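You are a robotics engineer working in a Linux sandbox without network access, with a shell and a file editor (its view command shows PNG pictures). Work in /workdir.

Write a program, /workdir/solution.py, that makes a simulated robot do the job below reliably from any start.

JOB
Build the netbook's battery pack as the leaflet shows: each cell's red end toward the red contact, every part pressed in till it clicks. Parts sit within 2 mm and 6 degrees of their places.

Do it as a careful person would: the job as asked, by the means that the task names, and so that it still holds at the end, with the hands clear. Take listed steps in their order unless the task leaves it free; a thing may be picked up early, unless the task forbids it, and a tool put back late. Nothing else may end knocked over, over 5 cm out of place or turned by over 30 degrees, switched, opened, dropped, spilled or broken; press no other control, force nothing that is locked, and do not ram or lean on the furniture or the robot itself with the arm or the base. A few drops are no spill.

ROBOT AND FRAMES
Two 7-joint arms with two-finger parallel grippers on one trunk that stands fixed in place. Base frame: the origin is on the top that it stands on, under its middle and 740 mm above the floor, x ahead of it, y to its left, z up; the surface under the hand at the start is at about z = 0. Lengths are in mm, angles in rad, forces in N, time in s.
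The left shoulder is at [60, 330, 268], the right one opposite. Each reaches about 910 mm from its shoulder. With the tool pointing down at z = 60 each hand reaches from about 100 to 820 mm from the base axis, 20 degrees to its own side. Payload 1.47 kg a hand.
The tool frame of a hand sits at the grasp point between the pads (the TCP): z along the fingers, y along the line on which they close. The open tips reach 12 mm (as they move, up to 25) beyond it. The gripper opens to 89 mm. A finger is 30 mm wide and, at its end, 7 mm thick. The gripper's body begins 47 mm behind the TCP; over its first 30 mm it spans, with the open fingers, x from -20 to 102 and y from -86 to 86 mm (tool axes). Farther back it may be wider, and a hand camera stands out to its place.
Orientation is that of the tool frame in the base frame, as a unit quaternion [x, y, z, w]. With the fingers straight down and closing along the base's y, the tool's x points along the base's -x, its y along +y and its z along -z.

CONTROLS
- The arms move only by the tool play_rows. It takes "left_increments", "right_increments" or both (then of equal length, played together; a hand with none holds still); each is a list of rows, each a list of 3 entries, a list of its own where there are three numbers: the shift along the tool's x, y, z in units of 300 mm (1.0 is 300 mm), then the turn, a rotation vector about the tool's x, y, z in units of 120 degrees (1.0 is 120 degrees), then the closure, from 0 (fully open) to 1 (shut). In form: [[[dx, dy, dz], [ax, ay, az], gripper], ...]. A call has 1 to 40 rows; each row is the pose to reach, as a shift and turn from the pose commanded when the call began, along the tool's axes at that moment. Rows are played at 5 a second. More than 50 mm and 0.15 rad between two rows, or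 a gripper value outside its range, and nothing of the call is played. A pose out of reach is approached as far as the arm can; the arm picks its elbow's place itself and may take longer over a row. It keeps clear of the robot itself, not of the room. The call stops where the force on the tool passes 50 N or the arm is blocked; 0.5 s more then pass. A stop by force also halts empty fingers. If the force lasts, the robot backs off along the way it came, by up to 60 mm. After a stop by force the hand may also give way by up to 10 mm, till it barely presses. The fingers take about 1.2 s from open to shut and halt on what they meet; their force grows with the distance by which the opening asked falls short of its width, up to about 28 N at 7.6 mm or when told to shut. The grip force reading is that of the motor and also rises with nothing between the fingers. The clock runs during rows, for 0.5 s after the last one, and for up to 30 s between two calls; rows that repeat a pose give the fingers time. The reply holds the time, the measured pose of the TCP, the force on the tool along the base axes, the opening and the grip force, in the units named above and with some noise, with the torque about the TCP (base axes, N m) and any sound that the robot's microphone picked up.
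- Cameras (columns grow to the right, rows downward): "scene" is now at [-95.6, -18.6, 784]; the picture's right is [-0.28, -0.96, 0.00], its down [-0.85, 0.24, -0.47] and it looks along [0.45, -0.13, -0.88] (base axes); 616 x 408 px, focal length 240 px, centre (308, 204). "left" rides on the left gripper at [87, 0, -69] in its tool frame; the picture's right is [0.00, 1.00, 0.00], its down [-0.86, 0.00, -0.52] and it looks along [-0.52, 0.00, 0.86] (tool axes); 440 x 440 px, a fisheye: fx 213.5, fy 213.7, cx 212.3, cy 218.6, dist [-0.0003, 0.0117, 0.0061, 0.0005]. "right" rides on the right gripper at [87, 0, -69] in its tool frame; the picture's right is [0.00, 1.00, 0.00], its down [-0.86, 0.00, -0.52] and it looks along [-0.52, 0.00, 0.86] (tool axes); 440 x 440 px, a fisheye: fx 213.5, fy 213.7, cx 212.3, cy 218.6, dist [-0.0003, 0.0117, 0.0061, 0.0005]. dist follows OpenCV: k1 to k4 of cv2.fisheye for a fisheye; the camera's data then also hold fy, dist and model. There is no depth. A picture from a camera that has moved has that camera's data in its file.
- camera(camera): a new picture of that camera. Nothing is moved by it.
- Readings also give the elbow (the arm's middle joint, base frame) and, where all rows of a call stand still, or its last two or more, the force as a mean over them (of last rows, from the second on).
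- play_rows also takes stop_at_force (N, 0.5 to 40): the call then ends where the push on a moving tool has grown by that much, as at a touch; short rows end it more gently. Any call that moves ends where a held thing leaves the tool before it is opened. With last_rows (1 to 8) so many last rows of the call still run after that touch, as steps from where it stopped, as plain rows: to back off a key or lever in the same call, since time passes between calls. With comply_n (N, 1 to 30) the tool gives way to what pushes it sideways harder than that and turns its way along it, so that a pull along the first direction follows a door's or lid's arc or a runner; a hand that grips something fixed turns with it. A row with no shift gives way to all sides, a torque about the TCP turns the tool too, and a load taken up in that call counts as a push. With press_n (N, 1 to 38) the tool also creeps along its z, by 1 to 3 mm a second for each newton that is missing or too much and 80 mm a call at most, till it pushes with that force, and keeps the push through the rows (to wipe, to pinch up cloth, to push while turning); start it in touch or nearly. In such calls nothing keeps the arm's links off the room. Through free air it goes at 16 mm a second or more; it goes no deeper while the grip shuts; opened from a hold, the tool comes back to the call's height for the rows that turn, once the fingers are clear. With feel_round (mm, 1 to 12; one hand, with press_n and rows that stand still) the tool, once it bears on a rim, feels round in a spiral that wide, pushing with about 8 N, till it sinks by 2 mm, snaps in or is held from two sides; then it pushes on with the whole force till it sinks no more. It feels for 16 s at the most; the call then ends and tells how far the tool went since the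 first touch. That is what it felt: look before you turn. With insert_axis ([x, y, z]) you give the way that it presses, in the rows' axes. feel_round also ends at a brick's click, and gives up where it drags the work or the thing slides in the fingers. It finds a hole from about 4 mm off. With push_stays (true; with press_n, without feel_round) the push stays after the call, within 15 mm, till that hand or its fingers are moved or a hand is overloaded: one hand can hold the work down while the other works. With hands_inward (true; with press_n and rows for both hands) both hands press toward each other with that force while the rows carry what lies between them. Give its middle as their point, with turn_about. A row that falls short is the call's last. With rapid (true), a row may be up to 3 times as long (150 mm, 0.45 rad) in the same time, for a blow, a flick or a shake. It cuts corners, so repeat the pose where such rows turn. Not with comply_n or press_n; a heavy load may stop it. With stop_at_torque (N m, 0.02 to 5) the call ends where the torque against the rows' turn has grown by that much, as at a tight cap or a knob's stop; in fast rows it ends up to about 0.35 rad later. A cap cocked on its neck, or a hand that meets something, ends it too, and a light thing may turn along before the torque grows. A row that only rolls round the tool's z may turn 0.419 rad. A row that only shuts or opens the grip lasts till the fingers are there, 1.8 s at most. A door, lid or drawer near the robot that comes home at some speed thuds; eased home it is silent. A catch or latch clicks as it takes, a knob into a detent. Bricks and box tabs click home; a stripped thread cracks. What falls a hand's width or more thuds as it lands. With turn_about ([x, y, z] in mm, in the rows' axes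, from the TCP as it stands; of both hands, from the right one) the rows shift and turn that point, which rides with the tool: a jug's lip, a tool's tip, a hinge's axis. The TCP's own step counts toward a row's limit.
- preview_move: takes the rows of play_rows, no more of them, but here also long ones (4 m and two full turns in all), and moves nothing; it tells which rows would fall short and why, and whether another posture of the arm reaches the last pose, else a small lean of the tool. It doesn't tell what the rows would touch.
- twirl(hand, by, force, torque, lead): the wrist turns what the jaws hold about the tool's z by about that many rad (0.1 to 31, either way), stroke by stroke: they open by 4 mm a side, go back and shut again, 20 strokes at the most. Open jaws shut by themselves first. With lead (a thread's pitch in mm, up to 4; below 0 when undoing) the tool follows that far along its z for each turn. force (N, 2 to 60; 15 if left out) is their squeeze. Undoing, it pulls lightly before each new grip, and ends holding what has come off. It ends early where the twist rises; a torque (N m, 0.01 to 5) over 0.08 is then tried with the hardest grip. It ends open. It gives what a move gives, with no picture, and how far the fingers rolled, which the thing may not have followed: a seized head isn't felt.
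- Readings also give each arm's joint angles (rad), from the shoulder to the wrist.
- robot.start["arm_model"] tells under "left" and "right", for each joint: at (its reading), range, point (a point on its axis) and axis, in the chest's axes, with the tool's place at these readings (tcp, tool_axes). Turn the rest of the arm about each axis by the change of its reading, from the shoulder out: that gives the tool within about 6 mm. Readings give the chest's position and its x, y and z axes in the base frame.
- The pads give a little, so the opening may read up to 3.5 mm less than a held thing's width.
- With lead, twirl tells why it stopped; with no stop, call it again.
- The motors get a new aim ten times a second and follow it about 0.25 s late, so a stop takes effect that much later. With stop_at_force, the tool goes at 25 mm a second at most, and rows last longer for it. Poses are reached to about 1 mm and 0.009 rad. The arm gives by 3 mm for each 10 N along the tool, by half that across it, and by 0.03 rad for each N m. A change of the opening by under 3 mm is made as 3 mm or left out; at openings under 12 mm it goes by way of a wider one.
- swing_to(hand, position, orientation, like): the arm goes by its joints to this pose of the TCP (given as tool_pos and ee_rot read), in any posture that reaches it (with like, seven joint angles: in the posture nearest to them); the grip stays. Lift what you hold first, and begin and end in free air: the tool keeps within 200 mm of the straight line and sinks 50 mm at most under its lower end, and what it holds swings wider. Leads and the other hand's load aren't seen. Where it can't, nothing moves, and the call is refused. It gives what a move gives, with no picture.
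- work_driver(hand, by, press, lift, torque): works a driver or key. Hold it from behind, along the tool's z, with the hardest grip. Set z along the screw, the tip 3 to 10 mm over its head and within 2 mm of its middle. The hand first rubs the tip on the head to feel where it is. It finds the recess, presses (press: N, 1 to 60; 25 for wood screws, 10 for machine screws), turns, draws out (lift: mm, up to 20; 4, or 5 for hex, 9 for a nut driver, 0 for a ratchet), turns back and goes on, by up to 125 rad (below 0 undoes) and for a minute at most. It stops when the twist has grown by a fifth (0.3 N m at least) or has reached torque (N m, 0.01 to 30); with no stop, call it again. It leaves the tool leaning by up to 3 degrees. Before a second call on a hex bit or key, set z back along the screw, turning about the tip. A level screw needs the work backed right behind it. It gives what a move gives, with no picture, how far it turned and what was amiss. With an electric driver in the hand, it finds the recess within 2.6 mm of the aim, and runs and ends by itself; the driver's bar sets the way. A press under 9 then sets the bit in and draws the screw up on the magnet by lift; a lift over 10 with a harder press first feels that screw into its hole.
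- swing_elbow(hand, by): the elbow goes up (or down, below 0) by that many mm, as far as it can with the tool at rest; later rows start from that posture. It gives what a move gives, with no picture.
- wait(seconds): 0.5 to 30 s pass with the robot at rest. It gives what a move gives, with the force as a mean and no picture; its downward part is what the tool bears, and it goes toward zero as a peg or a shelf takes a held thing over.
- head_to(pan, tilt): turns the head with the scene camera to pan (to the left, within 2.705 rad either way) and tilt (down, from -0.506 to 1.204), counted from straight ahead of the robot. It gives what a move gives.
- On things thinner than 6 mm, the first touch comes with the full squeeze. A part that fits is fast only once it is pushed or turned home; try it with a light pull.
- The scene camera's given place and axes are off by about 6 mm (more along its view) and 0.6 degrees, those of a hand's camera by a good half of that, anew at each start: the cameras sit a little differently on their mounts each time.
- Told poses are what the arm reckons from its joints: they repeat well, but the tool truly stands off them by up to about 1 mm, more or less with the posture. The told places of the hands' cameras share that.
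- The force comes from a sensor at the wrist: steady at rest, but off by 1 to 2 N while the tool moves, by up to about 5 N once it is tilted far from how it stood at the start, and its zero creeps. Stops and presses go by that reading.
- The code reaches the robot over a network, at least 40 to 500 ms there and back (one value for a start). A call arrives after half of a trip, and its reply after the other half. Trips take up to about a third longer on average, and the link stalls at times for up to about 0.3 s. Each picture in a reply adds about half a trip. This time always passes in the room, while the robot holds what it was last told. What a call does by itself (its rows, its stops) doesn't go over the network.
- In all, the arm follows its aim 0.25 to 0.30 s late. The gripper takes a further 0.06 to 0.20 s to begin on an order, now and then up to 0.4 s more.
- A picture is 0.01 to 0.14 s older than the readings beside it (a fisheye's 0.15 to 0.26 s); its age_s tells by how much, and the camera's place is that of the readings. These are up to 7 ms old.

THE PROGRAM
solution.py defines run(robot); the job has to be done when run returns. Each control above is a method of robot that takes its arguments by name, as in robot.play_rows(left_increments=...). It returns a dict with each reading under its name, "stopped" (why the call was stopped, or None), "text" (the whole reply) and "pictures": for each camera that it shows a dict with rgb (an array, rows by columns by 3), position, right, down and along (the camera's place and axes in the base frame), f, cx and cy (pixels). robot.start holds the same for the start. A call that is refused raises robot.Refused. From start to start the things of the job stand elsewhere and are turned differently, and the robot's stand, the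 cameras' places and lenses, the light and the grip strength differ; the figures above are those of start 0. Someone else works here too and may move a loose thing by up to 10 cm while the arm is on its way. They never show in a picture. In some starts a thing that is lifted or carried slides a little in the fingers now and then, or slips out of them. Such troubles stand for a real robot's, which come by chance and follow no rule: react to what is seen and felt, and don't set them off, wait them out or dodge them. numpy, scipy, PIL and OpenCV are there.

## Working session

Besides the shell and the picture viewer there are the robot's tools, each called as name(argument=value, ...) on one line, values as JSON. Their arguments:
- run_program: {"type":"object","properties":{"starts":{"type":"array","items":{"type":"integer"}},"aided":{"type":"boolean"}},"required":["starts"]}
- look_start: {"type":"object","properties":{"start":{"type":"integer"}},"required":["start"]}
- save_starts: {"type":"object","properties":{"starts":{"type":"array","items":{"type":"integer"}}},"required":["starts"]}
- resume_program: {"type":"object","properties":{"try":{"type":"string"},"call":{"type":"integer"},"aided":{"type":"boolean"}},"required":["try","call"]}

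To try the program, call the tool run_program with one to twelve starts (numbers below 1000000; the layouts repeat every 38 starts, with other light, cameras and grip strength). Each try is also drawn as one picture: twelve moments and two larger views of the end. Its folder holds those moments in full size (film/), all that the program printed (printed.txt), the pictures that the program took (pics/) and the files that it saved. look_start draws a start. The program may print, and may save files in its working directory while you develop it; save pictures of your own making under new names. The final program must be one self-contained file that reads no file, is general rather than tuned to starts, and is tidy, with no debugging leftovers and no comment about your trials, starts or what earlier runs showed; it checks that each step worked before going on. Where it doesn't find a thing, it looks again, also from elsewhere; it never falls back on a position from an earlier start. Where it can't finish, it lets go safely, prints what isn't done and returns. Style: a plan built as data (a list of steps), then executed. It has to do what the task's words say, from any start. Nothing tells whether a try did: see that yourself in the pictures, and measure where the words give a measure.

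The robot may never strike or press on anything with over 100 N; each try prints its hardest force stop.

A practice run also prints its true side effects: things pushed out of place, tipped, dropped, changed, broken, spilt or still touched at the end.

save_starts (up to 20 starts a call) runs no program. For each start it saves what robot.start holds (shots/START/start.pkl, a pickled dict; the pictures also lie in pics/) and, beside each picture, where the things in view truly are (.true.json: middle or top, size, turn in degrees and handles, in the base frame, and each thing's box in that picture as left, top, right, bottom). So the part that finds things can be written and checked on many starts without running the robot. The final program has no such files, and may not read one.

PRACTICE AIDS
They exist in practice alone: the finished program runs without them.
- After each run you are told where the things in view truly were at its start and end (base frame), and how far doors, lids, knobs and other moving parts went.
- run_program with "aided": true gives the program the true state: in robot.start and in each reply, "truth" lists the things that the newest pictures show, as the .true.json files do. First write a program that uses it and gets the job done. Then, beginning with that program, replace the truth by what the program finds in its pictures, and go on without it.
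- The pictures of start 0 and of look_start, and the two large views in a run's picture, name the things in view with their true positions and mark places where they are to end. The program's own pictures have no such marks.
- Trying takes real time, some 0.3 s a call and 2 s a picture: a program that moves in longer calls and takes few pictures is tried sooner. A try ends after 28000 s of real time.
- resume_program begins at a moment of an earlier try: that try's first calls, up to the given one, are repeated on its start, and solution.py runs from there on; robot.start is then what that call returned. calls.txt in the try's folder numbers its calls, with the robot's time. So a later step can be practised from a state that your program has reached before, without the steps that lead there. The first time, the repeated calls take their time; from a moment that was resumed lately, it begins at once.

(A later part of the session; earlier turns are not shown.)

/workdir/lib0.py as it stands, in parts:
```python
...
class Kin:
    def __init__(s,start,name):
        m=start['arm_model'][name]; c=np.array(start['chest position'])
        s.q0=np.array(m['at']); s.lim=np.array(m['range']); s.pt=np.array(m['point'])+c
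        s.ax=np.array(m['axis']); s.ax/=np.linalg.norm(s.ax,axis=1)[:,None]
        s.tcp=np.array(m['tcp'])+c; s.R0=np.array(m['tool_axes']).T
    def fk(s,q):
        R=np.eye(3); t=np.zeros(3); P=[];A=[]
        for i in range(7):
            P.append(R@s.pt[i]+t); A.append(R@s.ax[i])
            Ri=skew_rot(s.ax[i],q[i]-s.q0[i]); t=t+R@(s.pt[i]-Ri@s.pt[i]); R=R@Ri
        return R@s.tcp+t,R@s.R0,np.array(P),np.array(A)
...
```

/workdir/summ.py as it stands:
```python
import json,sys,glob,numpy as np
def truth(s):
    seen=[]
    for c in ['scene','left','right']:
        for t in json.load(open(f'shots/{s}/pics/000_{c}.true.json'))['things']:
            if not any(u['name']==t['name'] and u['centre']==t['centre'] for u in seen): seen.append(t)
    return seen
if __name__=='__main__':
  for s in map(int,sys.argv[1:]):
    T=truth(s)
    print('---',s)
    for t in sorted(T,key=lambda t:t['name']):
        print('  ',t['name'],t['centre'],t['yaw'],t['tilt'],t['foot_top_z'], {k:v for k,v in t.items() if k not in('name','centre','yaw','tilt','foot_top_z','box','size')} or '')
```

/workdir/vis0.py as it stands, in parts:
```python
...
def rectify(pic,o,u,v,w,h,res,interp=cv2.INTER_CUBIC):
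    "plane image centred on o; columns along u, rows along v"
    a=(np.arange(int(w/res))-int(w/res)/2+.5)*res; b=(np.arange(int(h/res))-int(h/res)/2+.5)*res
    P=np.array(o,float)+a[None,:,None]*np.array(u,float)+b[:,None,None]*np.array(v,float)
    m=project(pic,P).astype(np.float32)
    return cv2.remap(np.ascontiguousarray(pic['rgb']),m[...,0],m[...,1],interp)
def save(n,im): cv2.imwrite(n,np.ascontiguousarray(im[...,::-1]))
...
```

```bash
cd /workdir && cat runs/005_start1/solution.py && python3 -c "
from vis0 import *
ims=[pickle.load(open(f'runs/005_start1/p{k}.pkl','rb'))['pic']['rgb'][:260] for k in range(20)]
save('pics/a.png',np.vstack([np.hstack(ims[i*4:i*4+4]) for i in range(5)]))
"
```

```text
import sys; sys.path.insert(0,'/workdir')
from lib0 import *
def run(robot):
    L=Hand(robot,'left'); Rr=Hand(robot,'right')
    rep=Rr.go([350,-400,300])
    L.go([400,100,200])
    # look straight down: pitch so that the camera axis is nearer the vertical
    R=DOWN
    k=0
    for c in ([300,90,130],[300,30,130],[300,-30,130],[300,-90,130],[260,-32,110],[250,5,200],[300,250,130],[400,202,110],[330,360,110],[425,377,110],[440,209,110],[230,180,110],[400,5,150]):
        L.cam_to(c,R,hold=1); L.pic(f'p{k}'); print(k,L.mp,L.q); k+=1
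    L.go([350,100,200])
    # from the far side, looking back
    R=Rz(D(90))@DOWN
    for c in ([330,60,130],[330,-20,130],[330,-130,130],[325,200,130]):
        L.cam_to(c,R,hold=1); L.pic(f'p{k}'); print(k,L.mp,L.q); k+=1
    L.go([350,300,200],DOWN)
    Rr.go([350,-250,200])
    for c in ([370,-201,110],[270,-324,110],[270,-190,110]):
        Rr.cam_to(c,DOWN,hold=1); Rr.pic(f'p{k}'); print(k,Rr.mp,Rr.q); k+=1
    Rr.go([350,-400,300])
```

View /workdir/pics/a.png

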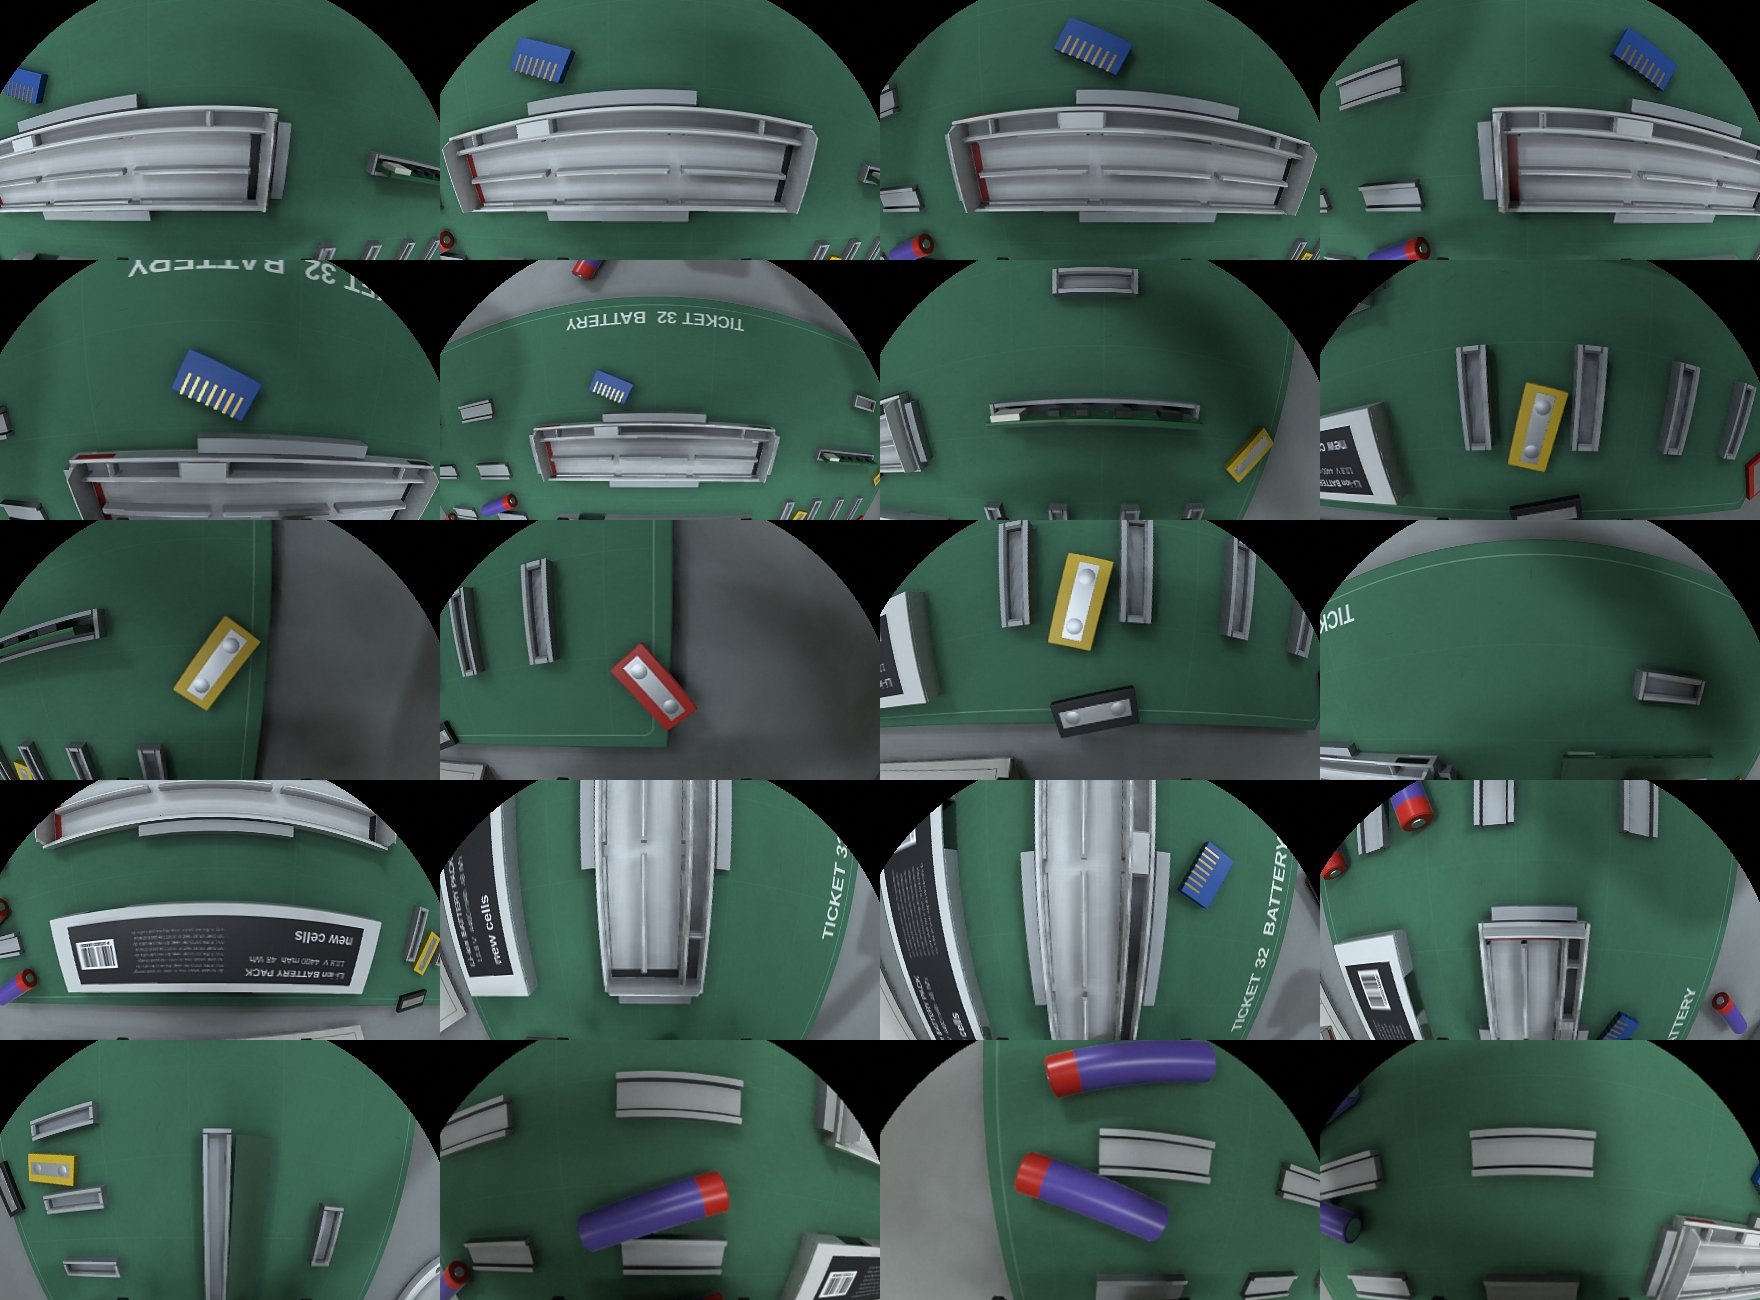

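```bash
cd /workdir && python3 -c "
from lib0 import *
from summ import truth
st=pickle.load(open('shots/0/start.pkl','rb'))
print(st.keys())
for n in('left','right'):
    K=Kin(st,n); p,R,P,A=K.fk(np.zeros(7)); print(n,K.lim.tolist()); print(P.round(1)); print(A.round(3)); print(p,R.round(3))
print({k:v for k,v in st['pictures']['left'].items() if k!='rgb'})
for s in range(38):
    T=truth(s); b=[t for t in T if t['name'].startswith('green')][0]['centre']
    o=[]
    for t in T:
        if t['name'] in('protection board','blade connector','red contact','black contact','link contact') and t['tilt']!=90: o.append((t['name'][:5],int(t['centre'][0]-b[0]),int(t['centre'][1]-b[1]),int(t['centre'][2]),t['yaw'],t['tilt']))
    print(s,b[:2],len(T),o)
"
```

```text
dict_keys(['stopped', 'text', 'time_s', 'left_tool_pos', 'left_ee_rot', 'left_ft_force', 'left_wrist_torque', 'left_width', 'left_grip_force', 'left_joint angles', 'left_elbow', 'right_tool_pos', 'right_ee_rot', 'right_ft_force', 'right_wrist_torque', 'right_width', 'right_grip_force', 'right_joint angles', 'right_elbow', 'chest position', 'chest axes', 'head pan, tilt', 'pictures', 'arm_model'])
left [[-3.05433, 3.05433], [-2.02458, 2.05949], [-3.05433, 3.05433], [-0.05236, 3.15905], [-3.05433, 3.05433], [-1.65806, 3.10669], [-3.05433, 3.05433]]
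[[  60.   329.8  268.1]
 [  60.   329.8  268.1]
 [  60.   329.8  561.1]
 [ 112.4  329.8  561.1]
 [  34.9  329.8  903.6]
 [  34.9  329.8  903.6]
 [ -41.1  329.8 1000.6]]
[[ 0.  0. -1.]
 [-0.  1.  0.]
 [ 0.  0. -1.]
 [ 0.  1.  0.]
 [ 0. -0. -1.]
 [ 0.  1.  0.]
 [ 0. -0. -1.]]
[ -41.10935784  329.85398326 1150.38448314] [[-1. -0. -0.]
 [ 0. -1.  0.]
 [-0.  0.  1.]]
right [[-3.05433, 3.05433], [-2.02458, 2.05949], [-3.05433, 3.05433], [-0.05236, 3.15905], [-3.05433, 3.05433], [-1.65806, 3.10669], [-3.05433, 3.05433]]
[[  60.  -330.2  268.1]
 [  60.  -330.2  268.1]
 [  60.  -330.2  561.2]
 [ 112.5 -330.2  561.1]
 [  34.9 -330.2  903.7]
 [  34.9 -330.2  903.7]
 [ -41.1 -330.2 1000.7]]
[[ 0.  0.  1.]
 [-0.  1.  0.]
 [-0.  0.  1.]
 [-0.  1.  0.]
 [-0.  0.  1.]
 [ 0.  1. -0.]
 [-0.  0.  1.]]
[ -41.09834093 -330.10713554 1150.52417002] [[-1. -0. -0.]
 [ 0. -1.  0.]
 [-0.  0.  1.]]
{'position': array([376.2, -15. , 420.2]), 'right': array([ 0.0013,  1.    , -0.0002]), 'down': array([ 0.8569, -0.001 ,  0.5156]), 'along': array([ 0.5156, -0.0008, -0.8569]), 'f': 213.5, 'cx': 212.3, 'cy': 218.6, 'fy': 213.7, 'dist': array([-0.0003,  0.0117,  0.0061,  0.0005]), 'model': 'fisheye', 'age_s': 0.178}
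0 [290.0, -145.0] 16 [('black', 75, 170, 25, -90.0, 0)]
1 [340.0, 5.0] 16 [('prote', -15, 245, 25, -90.0, 0)]
2 [340.0, -45.0] 16 []
3 [290.0, -95.0] 16 []
4 [340.0, -45.0] 16 []
5 [340.0, -45.0] 16 []
6 [340.0, 5.0] 16 []
7 [340.0, -45.0] 16 [('link ', 75, 220, 25, -90.0, 0), ('prote', -12, 392, 13, 37.0, 79)]
8 [340.0, -95.0] 16 [('link ', 156, 325, 11, 0.0, 64), ('blade', -155, 195, 12, -73.0, 126)]
9 [340.0, 55.0] 16 []
10 [290.0, -95.0] 16 [('link ', 125, 396, 10, 88.0, 180), ('prote', -7, 382, 15, 111.0, 94)]
11 [340.0, 5.0] 16 [('prote', 155, 349, 14, 173.0, 91)]
12 [290.0, -95.0] 15 [('link ', 160, 125, 10, -1.0, 0)]
13 [340.0, -145.0] 16 [('link ', 157, 316, 11, 0.0, 62), ('red c', 101, 394, 10, 90.0, 98), ('prote', -15, 245, 25, -90.0, 0)]
14 [340.0, -45.0] 16 []
15 [340.0, 5.0] 16 []
16 [290.0, -45.0] 16 [('link ', 61, 390, 11, 90.0, 98)]
17 [340.0, 55.0] 16 []
18 [340.0, -45.0] 16 [('link ', 75, 220, 25, -90.0, 0), ('link ', 69, 385, 13, 90.0, 74)]
19 [340.0, 5.0] 16 [('red c', 156, 359, 12, 0.0, 103)]
20 [340.0, 55.0] 16 []
21 [340.0, -45.0] 16 []
22 [290.0, -145.0] 16 []
23 [290.0, -95.0] 16 []
24 [340.0, 55.0] 16 [('blade', -164, 23, 10, 160.0, 83)]
25 [290.0, 5.0] 16 [('link ', 75, 220, 25, -90.0, 0)]
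26 [340.0, -45.0] 16 []
27 [340.0, -45.0] 16 [('link ', 75, 220, 25, -90.0, 0)]
28 [340.0, -45.0] 16 [('prote', -15, 245, 25, -90.0, 0)]
29 [340.0, 55.0] 16 []
30 [340.0, -45.0] 16 [('prote', -15, 245, 25, -90.0, 0)]
31 [290.0, 55.0] 16 []
32 [340.0, -45.0] 16 [('black', 75, 170, 25, -90.0, 0)]
33 [340.0, -95.0] 16 [('blade', -159, 177, 12, -165.0, 96)]
34 [340.0, -95.0] 16 [('blade', -163, 73, 10, 156.0, 82)]
35 [290.0, -45.0] 16 [('link ', 158, 275, 12, 0.0, 86), ('red c', 89, 389, 11, 90.0, 109)]
36 [340.0, -95.0] 16 [('red c', 11, 395, 10, 90.0, 82)]
37 [340.0, -145.0] 16 [('prote', 152, 267, 15, 31.0, 96)]
```

```bash
cd /workdir && python3 -c "
from lib0 import *
from vis0 import *
from summ import truth
ims=[]
for s in range(40):
    st=pickle.load(open(f'shots/{s}/start.pkl','rb')); T=truth(s); b=np.array([t for t in T if t['name'].startswith('green')][0]['centre'])
    o=[]
    for c in('scene','left','right'):
        pic=st['pictures'][c]; im=rectify(pic,(b[0],b[1],12),(0,-1,0),(-1,0,0),760,300,4).reshape(-1,3).astype(float)
        m=(im[:,1]>1.25*im[:,0])&(im[:,1]>20)
        o.append(np.median(im[m],0).astype(int).tolist() if m.sum()>100 else None)
    print(s,np.round(st['left_tool_pos']),np.round(st['right_tool_pos']),st['head pan, tilt'],o)
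    ims.append(rectify(st['pictures']['scene'],(b[0]-40,b[1],12),(0,-1,0),(-1,0,0),1000,520,2.5))
save('pics/a.png',np.vstack([np.hstack(ims[i*5:i*5+5]) for i in range(8)]))
"
```

```text
0 [463. -15. 349.] [ 394. -506.  332.] [-0.281, 1.082] [[64, 99, 72], [75, 115, 84], [60, 94, 67]]
1 [359. 156. 316.] [ 425. -183.  299.] [-0.033, 1.115] [[45, 71, 55], [51, 85, 71], [55, 91, 72]]
2 [386.  69. 318.] [ 384. -258.  343.] [-0.161, 1.042] [[62, 99, 77], [59, 98, 80], [60, 99, 78]]
3 [387.  60. 318.] [ 498. -320.  250.] [-0.033, 1.082] [[48, 74, 54], [51, 79, 57], [41, 68, 52]]
4 [385.  69. 332.] [ 347. -181.  336.] [-0.007, 1.073] [[55, 91, 73], [62, 97, 76], [68, 106, 83]]
5 [377. 107. 300.] [ 417. -201.  260.] [-0.206, 1.042] [[54, 83, 63], [61, 89, 64], [67, 101, 75]]
6 [470. 318. 275.] [ 376. -108.  327.] [0.017, 1.098] [[69, 98, 67], [70, 104, 75], [77, 113, 81]]
7 [426. 179. 269.] [ 386. -254.  345.] [-0.086, 1.049] [[41, 64, 49], [59, 88, 66], [53, 85, 66]]
8 [454.  92. 270.] [ 380. -264.  331.] [-0.18, 1.103] [[57, 88, 65], [60, 92, 69], [59, 90, 66]]
9 [458. 272. 273.] [ 376. -111.  296.] [0.014, 1.114] [[48, 84, 70], [62, 99, 77], [62, 95, 75]]
10 [379.  98. 321.] [ 417. -334.  254.] [-0.063, 1.072] [[57, 87, 65], [78, 118, 89], [71, 108, 82]]
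11 [409. 216. 294.] [ 406. -222.  270.] [0.096, 1.063] [[67, 97, 72], [73, 110, 84], [69, 103, 78]]
12 [543.  87. 357.] [ 492. -363.  253.] [-0.319, 1.08] [[59, 92, 70], [69, 104, 78], [69, 107, 83]]
13 [389.  43. 287.] [ 420. -329.  265.] [-0.155, 1.018] [[50, 76, 56], [63, 98, 74], [50, 79, 61]]
14 [358. 158. 318.] [ 361. -151.  352.] [-0.061, 1.052] [[39, 71, 57], [50, 79, 58], [46, 76, 58]]
15 [364. 286. 322.] [383. -78. 317.] [-0.031, 1.096] [[48, 75, 56], [56, 87, 66], [54, 87, 70]]
16 [367. 140. 318.] [ 439. -146.  263.] [-0.208, 1.138] [[57, 85, 61], [78, 109, 77], [57, 87, 63]]
17 [366. 284. 320.] [388. -56. 278.] [0.047, 1.101] [[53, 81, 61], [57, 90, 69], [49, 75, 56]]
18 [434. 159. 301.] [ 428. -176.  286.] [-0.119, 1.08] [[67, 100, 72], [68, 100, 72], [70, 103, 76]]
19 [429. 172. 304.] [ 442. -138.  272.] [0.049, 1.096] [[41, 70, 54], [55, 86, 65], [60, 97, 77]]
20 [410. 216. 274.] [ 447. -122.  256.] [0.185, 1.08] [[49, 77, 58], [51, 74, 52], [59, 92, 68]]
21 [379.  98. 304.] [ 385. -257.  304.] [0.058, 1.086] [[56, 87, 67], [56, 88, 66], [58, 93, 72]]
22 [462.   4. 312.] [ 388. -510.  305.] [-0.211, 1.143] [[57, 86, 66], [55, 83, 63], [55, 82, 64]]
23 [464.   3. 249.] [ 355. -399.  326.] [-0.138, 1.101] [[55, 84, 62], [59, 92, 68], [53, 86, 66]]
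24 [332. 206. 357.] [381. -92. 333.] [0.127, 1.093] [[48, 75, 56], [54, 80, 57], [51, 76, 54]]
25 [442. 139. 267.] [ 417. -202.  251.] [-0.094, 1.089] [[66, 106, 87], [57, 102, 87], [57, 92, 76]]
26 [367. 138. 349.] [ 358. -160.  337.] [-0.208, 1.068] [[59, 93, 71], [69, 112, 87], [61, 97, 74]]
27 [371. 126. 300.] [ 429. -174.  274.] [0.014, 1.058] [[43, 68, 52], [59, 87, 63], [55, 86, 67]]
28 [382.  85. 302.] [ 396. -240.  270.] [-0.047, 1.052] [[49, 81, 64], [53, 90, 69], [57, 88, 63]]
29 [377. 269. 353.] [531. -69. 270.] [0.021, 1.101] [[50, 81, 63], [59, 91, 68], [58, 93, 70]]
30 [367. 137. 341.] [ 392. -246.  312.] [-0.077, 1.059] [[48, 74, 54], [51, 77, 58], [52, 81, 63]]
31 [362. 288. 355.] [462. -22. 257.] [0.124, 1.112] [[39, 63, 48], [60, 93, 71], [43, 72, 55]]
32 [363. 147. 333.] [ 405. -223.  281.] [-0.009, 1.061] [[52, 78, 59], [63, 98, 76], [58, 88, 66]]
33 [454.  90. 271.] [ 371. -276.  338.] [-0.257, 1.065] [[54, 85, 63], [63, 100, 76], [60, 92, 67]]
34 [383.  82. 293.] [ 344. -309.  336.] [-0.222, 1.044] [[39, 59, 42], [55, 84, 63], [57, 85, 62]]
35 [361. 152. 356.] [ 358. -158.  328.] [-0.049, 1.159] [[48, 88, 73], [56, 86, 64], [64, 94, 69]]
36 [386.  69. 348.] [ 488. -360.  272.] [-0.202, 1.045] [[54, 83, 63], [58, 88, 66], [57, 89, 69]]
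37 [390.  33. 323.] [ 366. -283.  334.] [-0.367, 1.016] [[56, 90, 74], [73, 116, 95], [64, 99, 82]]
38 [458. -66. 227.] [ 374. -517.  312.] [-0.29, 1.089] [[64, 95, 65], [66, 104, 77], [70, 105, 74]]
39 [425. 182. 258.] [ 415. -205.  285.] [0.096, 1.098] [[56, 86, 63], [61, 98, 72], [55, 89, 65]]
```

View /workdir/pics/a.png

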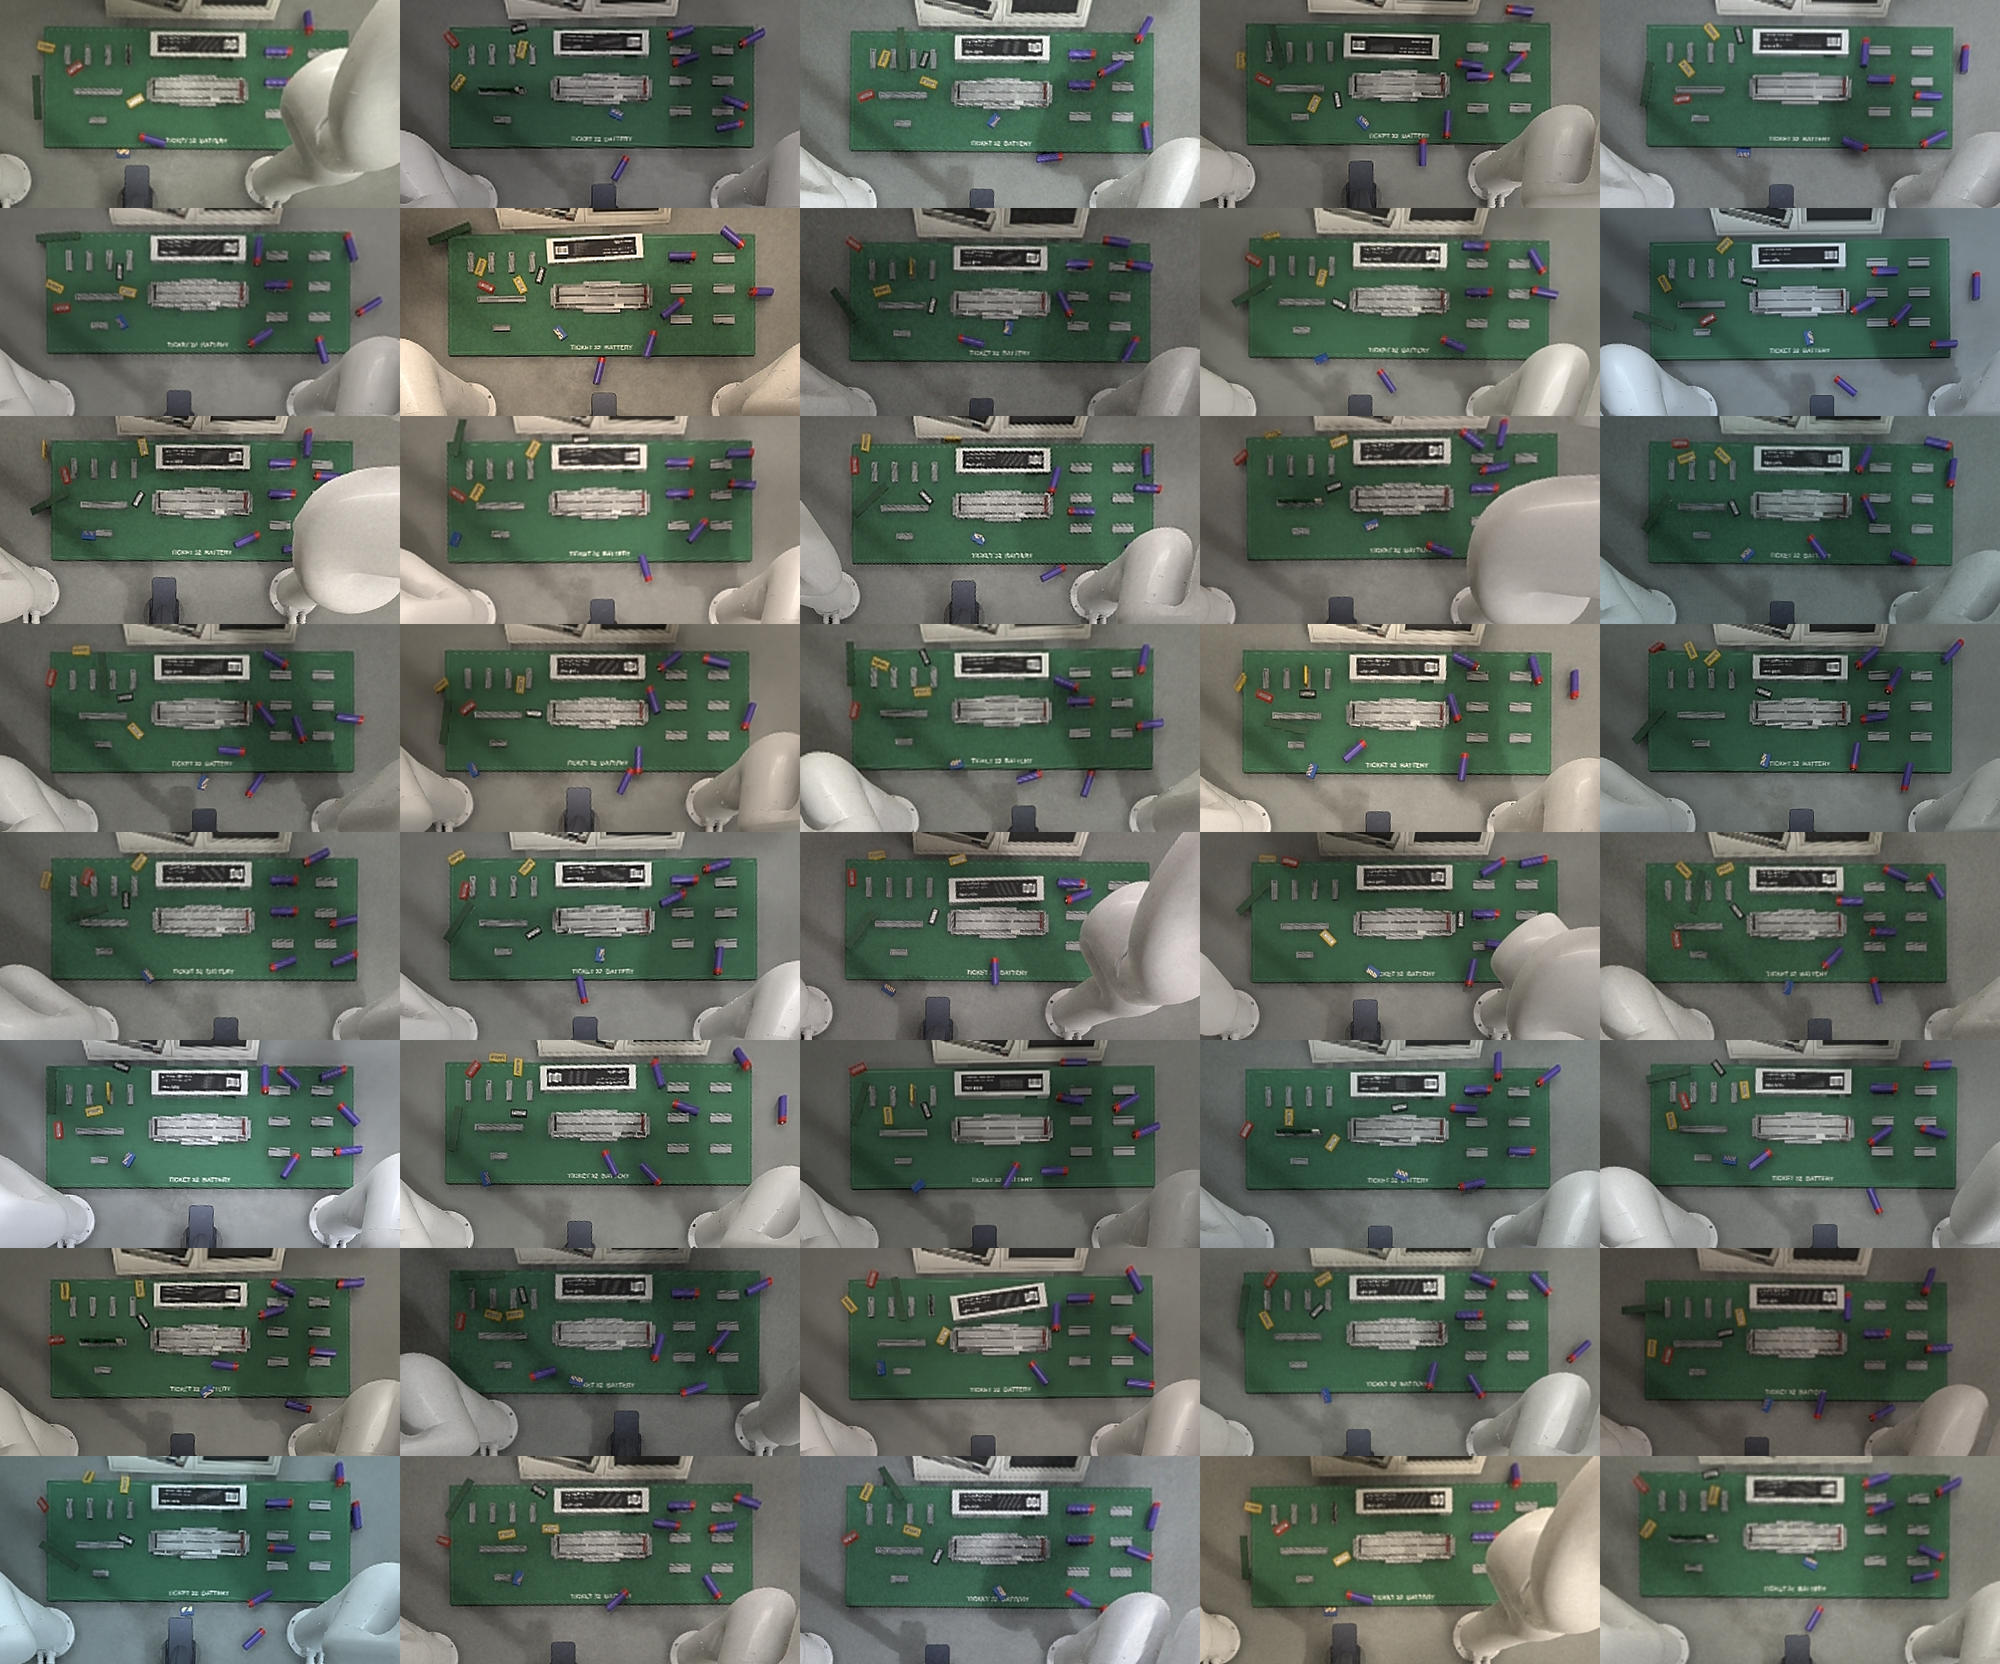

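```bash
mkdir -p /workdir/src && cd /workdir
cat > build.sh <<'E'
#!/bin/bash
cd /workdir && python3 - <<'P'
import glob
open('pack.py','w').write('\n\n'.join(open(f).read().rstrip('\n')+'\n' for f in sorted(glob.glob('src/*.py'))))
P
E
chmod +x build.sh
cat > src/10_geometry.py <<'E'
"""Builds the netbook's battery pack.

Poses are 4x4 matrices in the robot's base frame, in mm. A box is the matrix that maps the cube
[-1, 1]^3 onto it, so that it can be carried along by a pose like any other frame.
"""
import itertools
from dataclasses import dataclass, field

import cv2
import numpy as np
from numpy import radians
from numpy.linalg import inv, norm
from scipy.spatial import ConvexHull
from scipy.spatial.transform import Rotation

X, Y, Z = np.eye(3)


class Setback(Exception):
    """Something did not go as planned; the step may be tried again."""


# ---------------------------------------------------------------------------------- geometry

def pose(shift=(0, 0, 0), turn=(0, 0, 0)):
    """Poses from shifts and rotation vectors."""
    shift, turn = np.broadcast_arrays(np.asarray(shift, float), np.asarray(turn, float))
    out = np.tile(np.eye(4), shift.shape[:-1] + (1, 1))
    out[..., :3, :3] = Rotation.from_rotvec(turn.reshape(-1, 3).copy()).as_matrix().reshape(shift.shape + (3,))
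    out[..., :3, 3] = shift
    return out


def spin(axis, degrees):
    return pose(turn=np.multiply.outer(radians(degrees), axis))


def frame(x, z, at=(0, 0, 0)):
    """Poses whose z axis lies along z, and whose x axis lies as near to x as it can."""
    x, z, at = np.broadcast_arrays(x, unit(z), at)
    y = unit(np.cross(z, x))
    out = pose(at)
    out[..., :3, :3] = np.stack([np.cross(y, z), y, z], -1)
    return out


def unit(v):
    return v / np.maximum(norm(v, axis=-1, keepdims=True), 1e-9)


def place(T):
    return T[..., :3, 3]


def carry(T, points):
    return points @ T[:3, :3].T + T[:3, 3]


def turn_of(T):
    return Rotation.from_matrix(T[:3, :3]).as_rotvec()


def offset(a, b):
    """The shift and the turn, along the base's axes, that take pose a to pose b."""
    return np.r_[place(b) - place(a), turn_of(b @ inv(a))]


def moved(T, by):
    """Pose T after such a shift and turn."""
    return pose(place(T) + by[:3], by[3:]) @ pose(-place(T)) @ T


def box(x0, x1, y0, y1, z0, z1):
    out = np.diag([abs(x1 - x0) / 2, abs(y1 - y0) / 2, abs(z1 - z0) / 2, 1])
    out[:3, 3] = (x0 + x1) / 2, (y0 + y1) / 2, (z0 + z1) / 2
    return out


def block(size, at=(0, 0, 0)):
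    return pose(at) @ np.diag([*np.divide(size, 2), 1])


def corners(b):
    return carry(b, np.array(list(itertools.product((-1., 1.), repeat=3))))


def clearance(a, b, enough=20.):
    """The least gap between the boxes a (..., n) and b (..., m), counted up to `enough`."""
    size_a, size_b = norm(a[..., :3, :3], axis=-2), norm(b[..., :3, :3], axis=-2)
    axes_a, axes_b = a[..., :3, :3] / size_a[..., None, :], b[..., :3, :3] / size_b[..., None, :]
    apart = place(a)[..., :, None, :] - place(b)[..., None, :, :]
    local = np.einsum('...nmi,...mij->...nmj', apart, axes_b)
    gap = norm(np.maximum(abs(local) - size_b[..., None, :, :], 0), axis=-1) - norm(size_a, axis=-1)[..., None]
    near = np.nonzero(gap < enough)
    ea, eb = (np.broadcast_to(e, gap.shape + (3, 3))[near].swapaxes(1, 2)
              for e in (a[..., :, None, :3, :3], b[..., None, :, :3, :3]))
    ways = unit(np.concatenate([ea, eb, np.cross(ea[:, :, None], eb[:, None]).reshape(-1, 9, 3)], 1))
    spans = abs(ways @ np.concatenate([ea, eb], 1).swapaxes(1, 2)).sum(-1)
    splits = abs(ways @ apart[near][..., None])[..., 0] - spans
    gap[near] = np.where(spans > 1e-3, splits, -np.inf).max(-1)
    return np.minimum(gap.min((-1, -2)), enough)


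def crosses(starts, ends, boxes):
    """Which of the line segments pass through one of the boxes."""
    into = inv(boxes)
    a, b = (np.einsum('mij,...j->...mi', into[:, :3, :3], p) + into[:, :3, 3] for p in (starts, ends))
    way = np.where(abs(b - a) < 1e-9, 1e-9, b - a)
    low, high = (-1 - a) / way, (1 - a) / way
    enter, leave = np.minimum(low, high).max(-1), np.maximum(low, high).min(-1)
    return ((enter < leave) & (leave > 0) & (enter < 1)).any(-1)


def ramp(value, low, high):
    return np.clip((value - low) / (high - low), 0, 1)
E
cat > src/40_arm.py <<'E'
# -------------------------------------------------------------------------------------- arms

OPEN = 89.
PAD = 30.
CAMERA = frame(Y, (-0.52, 0, 0.86), (87, 0, -69))
LINKS = np.array([box(-65, 65, -100, 100, -190, 65), box(-60, 60, -105, 105, -60, 210),  # from the shoulder,
                  box(-50, 105, -95, 95, 190, 345), box(-70, 105, -95, 95, 240, 470),    # the arm stretched up
                  box(-73, 23, -80, 80, 450, 685), box(-145, 20, -50, 50, 590, 735)])


def tip(width):
    """How far the finger tips reach beyond the TCP at this opening."""
    return np.sqrt(55 ** 2 - (width / 2 - 9) ** 2) - 29.6


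def gripper(width):
    """The gripper as boxes in the tool frame; the first four are the fingers."""
    y, z = width / 2, tip(width)
    side = [(7, 0, 6), (12.5, 6, 48), (32, 38, 62), (54, 54, 92)]
    fingers = [box(-PAD / 2, PAD / 2, s * y, s * (y + out), z - a, z - b) for out, a, b in side for s in (1, -1)]
    return np.array(fingers + [box(-38, 38, -52, 52, -150, -45), box(-58, -33, -20, 20, -123, -85),
                               box(30, 110, -22, 22, -105, -60)])


class Arm:
    """One arm: its kinematics, its readings and its elementary moves."""

    def __init__(self, robot, side):
        self.robot, self.side = robot, side
        start, model = robot.start, robot.start['arm_model'][side]
        chest = frame(start['chest axes'][0], start['chest axes'][2], start['chest position'])
        self.limits, self.reference = np.array(model['range']), np.array(model['at'])
        self.pivots, self.axes = carry(chest, np.array(model['point'])), unit(model['axis'] @ chest[:3, :3].T)
        self.twists = np.zeros((7, 4, 4))
        self.twists[:, :3, :3] = np.cross(np.eye(3), self.axes[:, None])
        self.twists[:, :3, 3] = np.cross(self.pivots, self.axes)
        self.tool = chest @ frame(model['tool_axes'][0], model['tool_axes'][2], model['tcp'])
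        self.shoulder = self.pivots[1]
        self.links = inv(self.chain(np.zeros(7))[:6]) @ pose(self.shoulder) @ LINKS
        self.hand = np.sign(self.axes[0, 2])
        self.load = None
        self.read(start)
        self.aim, self.asked = self.pose, self.width

    def read(self, reply):
        self.pose = pose(reply[self.side + '_tool_pos'], Rotation.from_quat(reply[self.side + '_ee_rot']).as_rotvec())
        self.joints, self.force, self.torque, self.width = (
            np.array(reply[f'{self.side}_{name}']) for name in ('joint angles', 'ft_force', 'wrist_torque', 'width'))

    def chain(self, joints):
        """How each link has moved from where it is in the arm's model."""
        angle = (joints - self.reference)[..., None, None]
        out = np.eye(4) + np.sin(angle) * self.twists + (1 - np.cos(angle)) * (self.twists @ self.twists)
        for i in range(1, 7):
            out[..., i, :, :] = out[..., i - 1, :, :] @ out[..., i, :, :]
        return out

    def tcp(self, joints):
        return self.chain(joints)[..., 6, :, :] @ self.tool

    def body(self, joints, hand):
        """The boxes of the links, followed by the boxes `hand`, which are given in the tool frame."""
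        chain = self.chain(joints)
        return np.concatenate([chain[..., :6, :, :] @ self.links, chain[..., 6:, :, :] @ self.tool @ hand], -3)

    def solve(self, targets, seeds):
        """Joint angles that reach the targets, with the third joint as in the seeds; NaN where there are none."""
        joints = np.array(np.broadcast_to(seeds, np.broadcast_shapes(targets.shape[:-2] + (7,), seeds.shape)))
        free = [0, 1, 3, 4, 5]
        for _ in range(14):
            chain = self.chain(joints)
            tcp, turns = chain[..., 6, :, :] @ self.tool, chain[..., free, :3, :3]
            axes = (turns @ self.axes[free, :, None])[..., 0]
            levers = place(tcp)[..., None, :] - (turns @ self.pivots[free, :, None])[..., 0] - chain[..., free, :3, 3]
            rates = np.concatenate([np.cross(axes, levers) / 300, np.cross(axes, tcp[..., None, :3, 2])], -1)
            miss = np.concatenate([place(targets - tcp) / 300, (targets - tcp)[..., :3, 2]], -1)
            step = np.linalg.solve(rates @ rates.swapaxes(-1, -2) + 1e-3 * np.eye(5), rates @ miss[..., None])[..., 0]
            joints[..., free] += step / np.maximum(1, abs(step).max(-1, keepdims=True) / 0.5)
        left = inv(self.tcp(joints)) @ targets
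        joints[..., 6] += np.arctan2(left[..., 1, 0], left[..., 0, 0]) * np.sign(self.axes[6] @ self.tool[:3, 2])
        joints = (joints + np.pi) % (2 * np.pi) - np.pi
        within = (joints > self.limits[:, 0] + 0.25) & (joints < self.limits[:, 1] - 0.25)
        joints[(norm(miss, axis=-1) > 0.005) | ~within.all(-1)] = np.nan
        return joints

    def postures(self, targets, near):
        """For each target a few postures and how awkward each of them is, coming from the joints `near`."""
        wrist = place(targets) - 240 * targets[:, :3, 2] - self.shoulder
        seeds = np.array([[-third, 0.2, third, 1.7, fifth, 1.3, 0]
                          for third in (0, 0.7, -0.7) for fifth in (0, 1.4, -1.4)])
        seeds = seeds + np.outer(self.hand * np.arctan2(wrist[:, 1], wrist[:, 0]), np.eye(7)[0])[:, None]
        joints = self.solve(targets[:, None], seeds)
        cost = (joints[..., 2] ** 2 + 0.15 * joints[..., 4] ** 2 + 3 * ramp(abs(joints[..., 5]), 0.5, 0)
                + 3 * ramp(abs(joints[..., 6]), 2.4, 3) + 3 * ramp(joints[..., 3], 2.5, 3)
                + 0.3 * abs(joints - near).max(-1))
        return joints, np.nan_to_num(cost, nan=np.inf)
E
./build.sh; python3 -c "
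from pack import *
import pickle,time
class R: start=pickle.load(open('shots/0/start.pkl','rb'))
np.set_printoptions(suppress=True,linewidth=200,precision=2)
for s in('left','right'):
    A=Arm(R,s); print(A.tcp(A.joints)-A.pose); print(place(A.body(A.joints,gripper(40))))
    T=np.array([frame(X,-Z,(300,0,100)),frame(Y,-Z,(300,0,100)),frame(X,(0,A.hand,-1),(250,0,100)),frame(-X,(0,A.hand,-1),(350,0,100))])
    t=time.time(); q,c=A.postures(T,A.joints); print(time.time()-t); print(c); print(q[np.arange(4),c.argmin(1)])
    t=time.time(); q,c=A.postures(np.tile(T,(16,1,1)),A.joints); print(time.time()-t)
    pic=R.start['pictures'][s]; print(inv(A.pose)@frame(pic['right'],pic['along'],pic['position']))
print(CAMERA)
print(clearance(np.array([[block((10,10,10),(d,0,0))@np.eye(4)] for d in (5,10,13,40)]),np.array([spin(Z,45)@block((10,10,10)),block((10,10,10),(0,100,0))])))
"
```

```text
[[ 0.    0.   -0.   -0.32]
 [ 0.   -0.   -0.   -0.75]
 [ 0.   -0.    0.   -0.16]
 [ 0.    0.    0.    0.  ]]
[[ 60.07 329.79 205.6 ]
 [ 71.36 321.24 341.75]
 [120.66 281.49 525.6 ]
 [191.86 220.31 575.83]
 [354.31  79.14 601.27]
 [433.51   9.9  568.96]
 [462.25   7.94 327.84]
 [462.24 -39.06 327.86]
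 [462.29  10.7  351.84]
 [462.28 -41.8  351.86]
 [462.33  20.46 374.83]
 [462.31 -51.54 374.87]
 [462.36  31.47 397.83]
 [462.34 -62.53 397.87]
 [462.42 -15.51 446.64]
 [507.93 -15.52 453.07]
 [392.4  -15.5  431.74]]Traceback (most recent call last):
  File "<string>", line 9, in <module>
    t=time.time(); q,c=A.postures(T,A.joints); print(time.time()-t); print(c); print(q[np.arange(4),c.argmin(1)])
                       ~~~~~~~~~~^^^^^^^^^^^^
  File "/workdir/pack.py", line 209, in postures
    joints = self.solve(targets[:, None], seeds)
  File "/workdir/pack.py", line 191, in solve
    levers = place(tcp)[..., None, :] - (turns @ self.pivots[free, :, None])[..., 0] - chain[..., free, :3, 3]
             ~~~~~~~~~~~~~~~~~~~~~~~~~~~~~~~~~~~~~~~~~~~~~~~~~~~~~~~~~~~~~~~~~~~~~~~~^~~~~~~~~~~~~~~~~~~~~~~~~
ValueError: operands could not be broadcast together with shapes (4,9,5,3) (5,4,9,3) 
```

```bash
cd /workdir && python3 - <<'E'
s=open('src/40_arm.py').read()
s=s.replace("""            tcp, turns = chain[..., 6, :, :] @ self.tool, chain[..., free, :3, :3]
            axes = (turns @ self.axes[free, :, None])[..., 0]
            levers = place(tcp)[..., None, :] - (turns @ self.pivots[free, :, None])[..., 0] - chain[..., free, :3, 3]
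""","""            tcp, links = chain[..., 6, :, :] @ self.tool, chain[..., free, :, :]
            axes, pivots = ((links[..., :3, :3] @ v[free, :, None])[..., 0] for v in (self.axes, self.pivots))
            levers = place(tcp)[..., None, :] - pivots - place(links)
""")
open('src/40_arm.py','w').write(s)
E
./build.sh; python3 -c "
from pack import *
import pickle,time
class R: start=pickle.load(open('shots/0/start.pkl','rb'))
np.set_printoptions(suppress=True,linewidth=200,precision=2)
for s in('left','right'):
    A=Arm(R,s); 
    T=np.array([frame(X,-Z,(300,0,100)),frame(Y,-Z,(300,0,100)),frame(X,(0,A.hand,-1),(250,0,100)),frame(-X,(0,A.hand,-1),(350,0,100))])
    t=time.time(); q,c=A.postures(T,A.joints); print(time.time()-t); print(c); print(q[np.arange(4),c.argmin(1)])
    t=time.time(); q,c=A.postures(np.tile(T,(16,1,1)),A.joints); print(time.time()-t)
np.set_printoptions(precision=4)
for k in range(6):
  R.start=pickle.load(open(f'shots/{k}/start.pkl','rb'))
  for s in('left','right'):
    A=Arm(R,s);pic=R.start['pictures'][s]; C=inv(A.pose)@frame(pic['right'],pic['along'],pic['position']); print(place(C),C[:3,2],C[:3,0])
print(clearance(np.array([[block((10,10,10),(d,0,0))@np.eye(4)] for d in (5,10,13,40)]),np.array([spin(Z,45)@block((10,10,10)),block((10,10,10),(0,100,0))])))
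"
```

```text
0.006622314453125
[[1.01 1.01 1.01 1.5  1.5  1.5  1.5  1.5  1.5 ]
 [2.04 2.04 2.04 2.55 2.55 2.55 2.52 2.52 2.52]
 [3.22 3.22 3.42 3.47 3.47 3.47 4.48 4.48 3.83]
 [2.35 2.35 2.35 2.84 2.84 2.84 2.84 2.84  inf]]
[[ 0.94  0.    0.    2.45 -0.    0.69  0.94]
 [ 0.94  0.    0.    2.45 -0.    0.69  2.51]
 [ 0.96 -0.2   0.    2.8   1.87  0.44 -0.8 ]
 [ 0.69  0.01  0.    2.58  1.59  0.58  2.41]]
0.037036895751953125
0.0046007633209228516
[[0.62 0.62 0.62 0.95 0.95 0.95 1.32 1.32 1.32]
 [0.93 0.93 0.93 1.42 1.42 1.42 1.42 1.42 1.42]
 [3.63 3.63 2.79 3.85 3.85 3.85 4.91 4.91 3.23]
 [1.44 1.44 1.44 1.8  1.8  1.8  2.14 2.14  inf]]
[[ 0.94  0.    0.    2.44 -0.    0.69  0.94]
 [ 0.94  0.    0.    2.44 -0.    0.69 -0.63]
 [ 0.46  0.17  0.    2.82 -1.26 -0.73  1.78]
 [ 0.69  0.01  0.    2.58  1.59  0.58  2.41]]
0.035101890563964844
[ 86.4  -0.2 -70.9] [-0.5156 -0.0008  0.8568] [-0.0013  1.      0.0002]
[ 87.5   0.3 -69. ] [-0.5151 -0.0005  0.8571] [-0.0014  1.     -0.0003]
[ 87.4   0.5 -70.6] [-0.5173 -0.0003  0.8558] [0.0001 1.     0.0004]
[ 86.1  -0.4 -68.5] [-0.5172 -0.0001  0.8558] [-0.0003  1.     -0.0001]
[ 87.4   0.3 -70.8] [-0.5169 -0.0004  0.8561] [-0.0003  1.      0.0003]
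[ 86.1008  -0.365  -68.5992] [-0.5179 -0.0005  0.8555] [-0.0013  1.     -0.0002]
[ 86.4   0.5 -70.2] [-0.5164 -0.0001  0.8563] [0.0007 1.     0.0005]
[ 86.8011  -0.6028 -69.0978] [-0.5164  0.0005  0.8563] [-0.0007  1.     -0.001 ]
[ 86.7   0.6 -70.7] [-0.5172 -0.001   0.8559] [-0.0016  1.      0.0002]
[ 86.5  -0.4 -69. ] [-0.5167 -0.0025  0.8561] [-0.002   1.      0.0017]
[ 87.2998   0.1746 -70.8   ] [-0.518  -0.0007  0.8554] [-0.001   1.      0.0002]
[ 86.2  -0.1 -68.8] [-0.5175 -0.0005  0.8557] [-0.0005  1.      0.0003]
[-7.0711 -2.0711  0.9289 20.    ]
```

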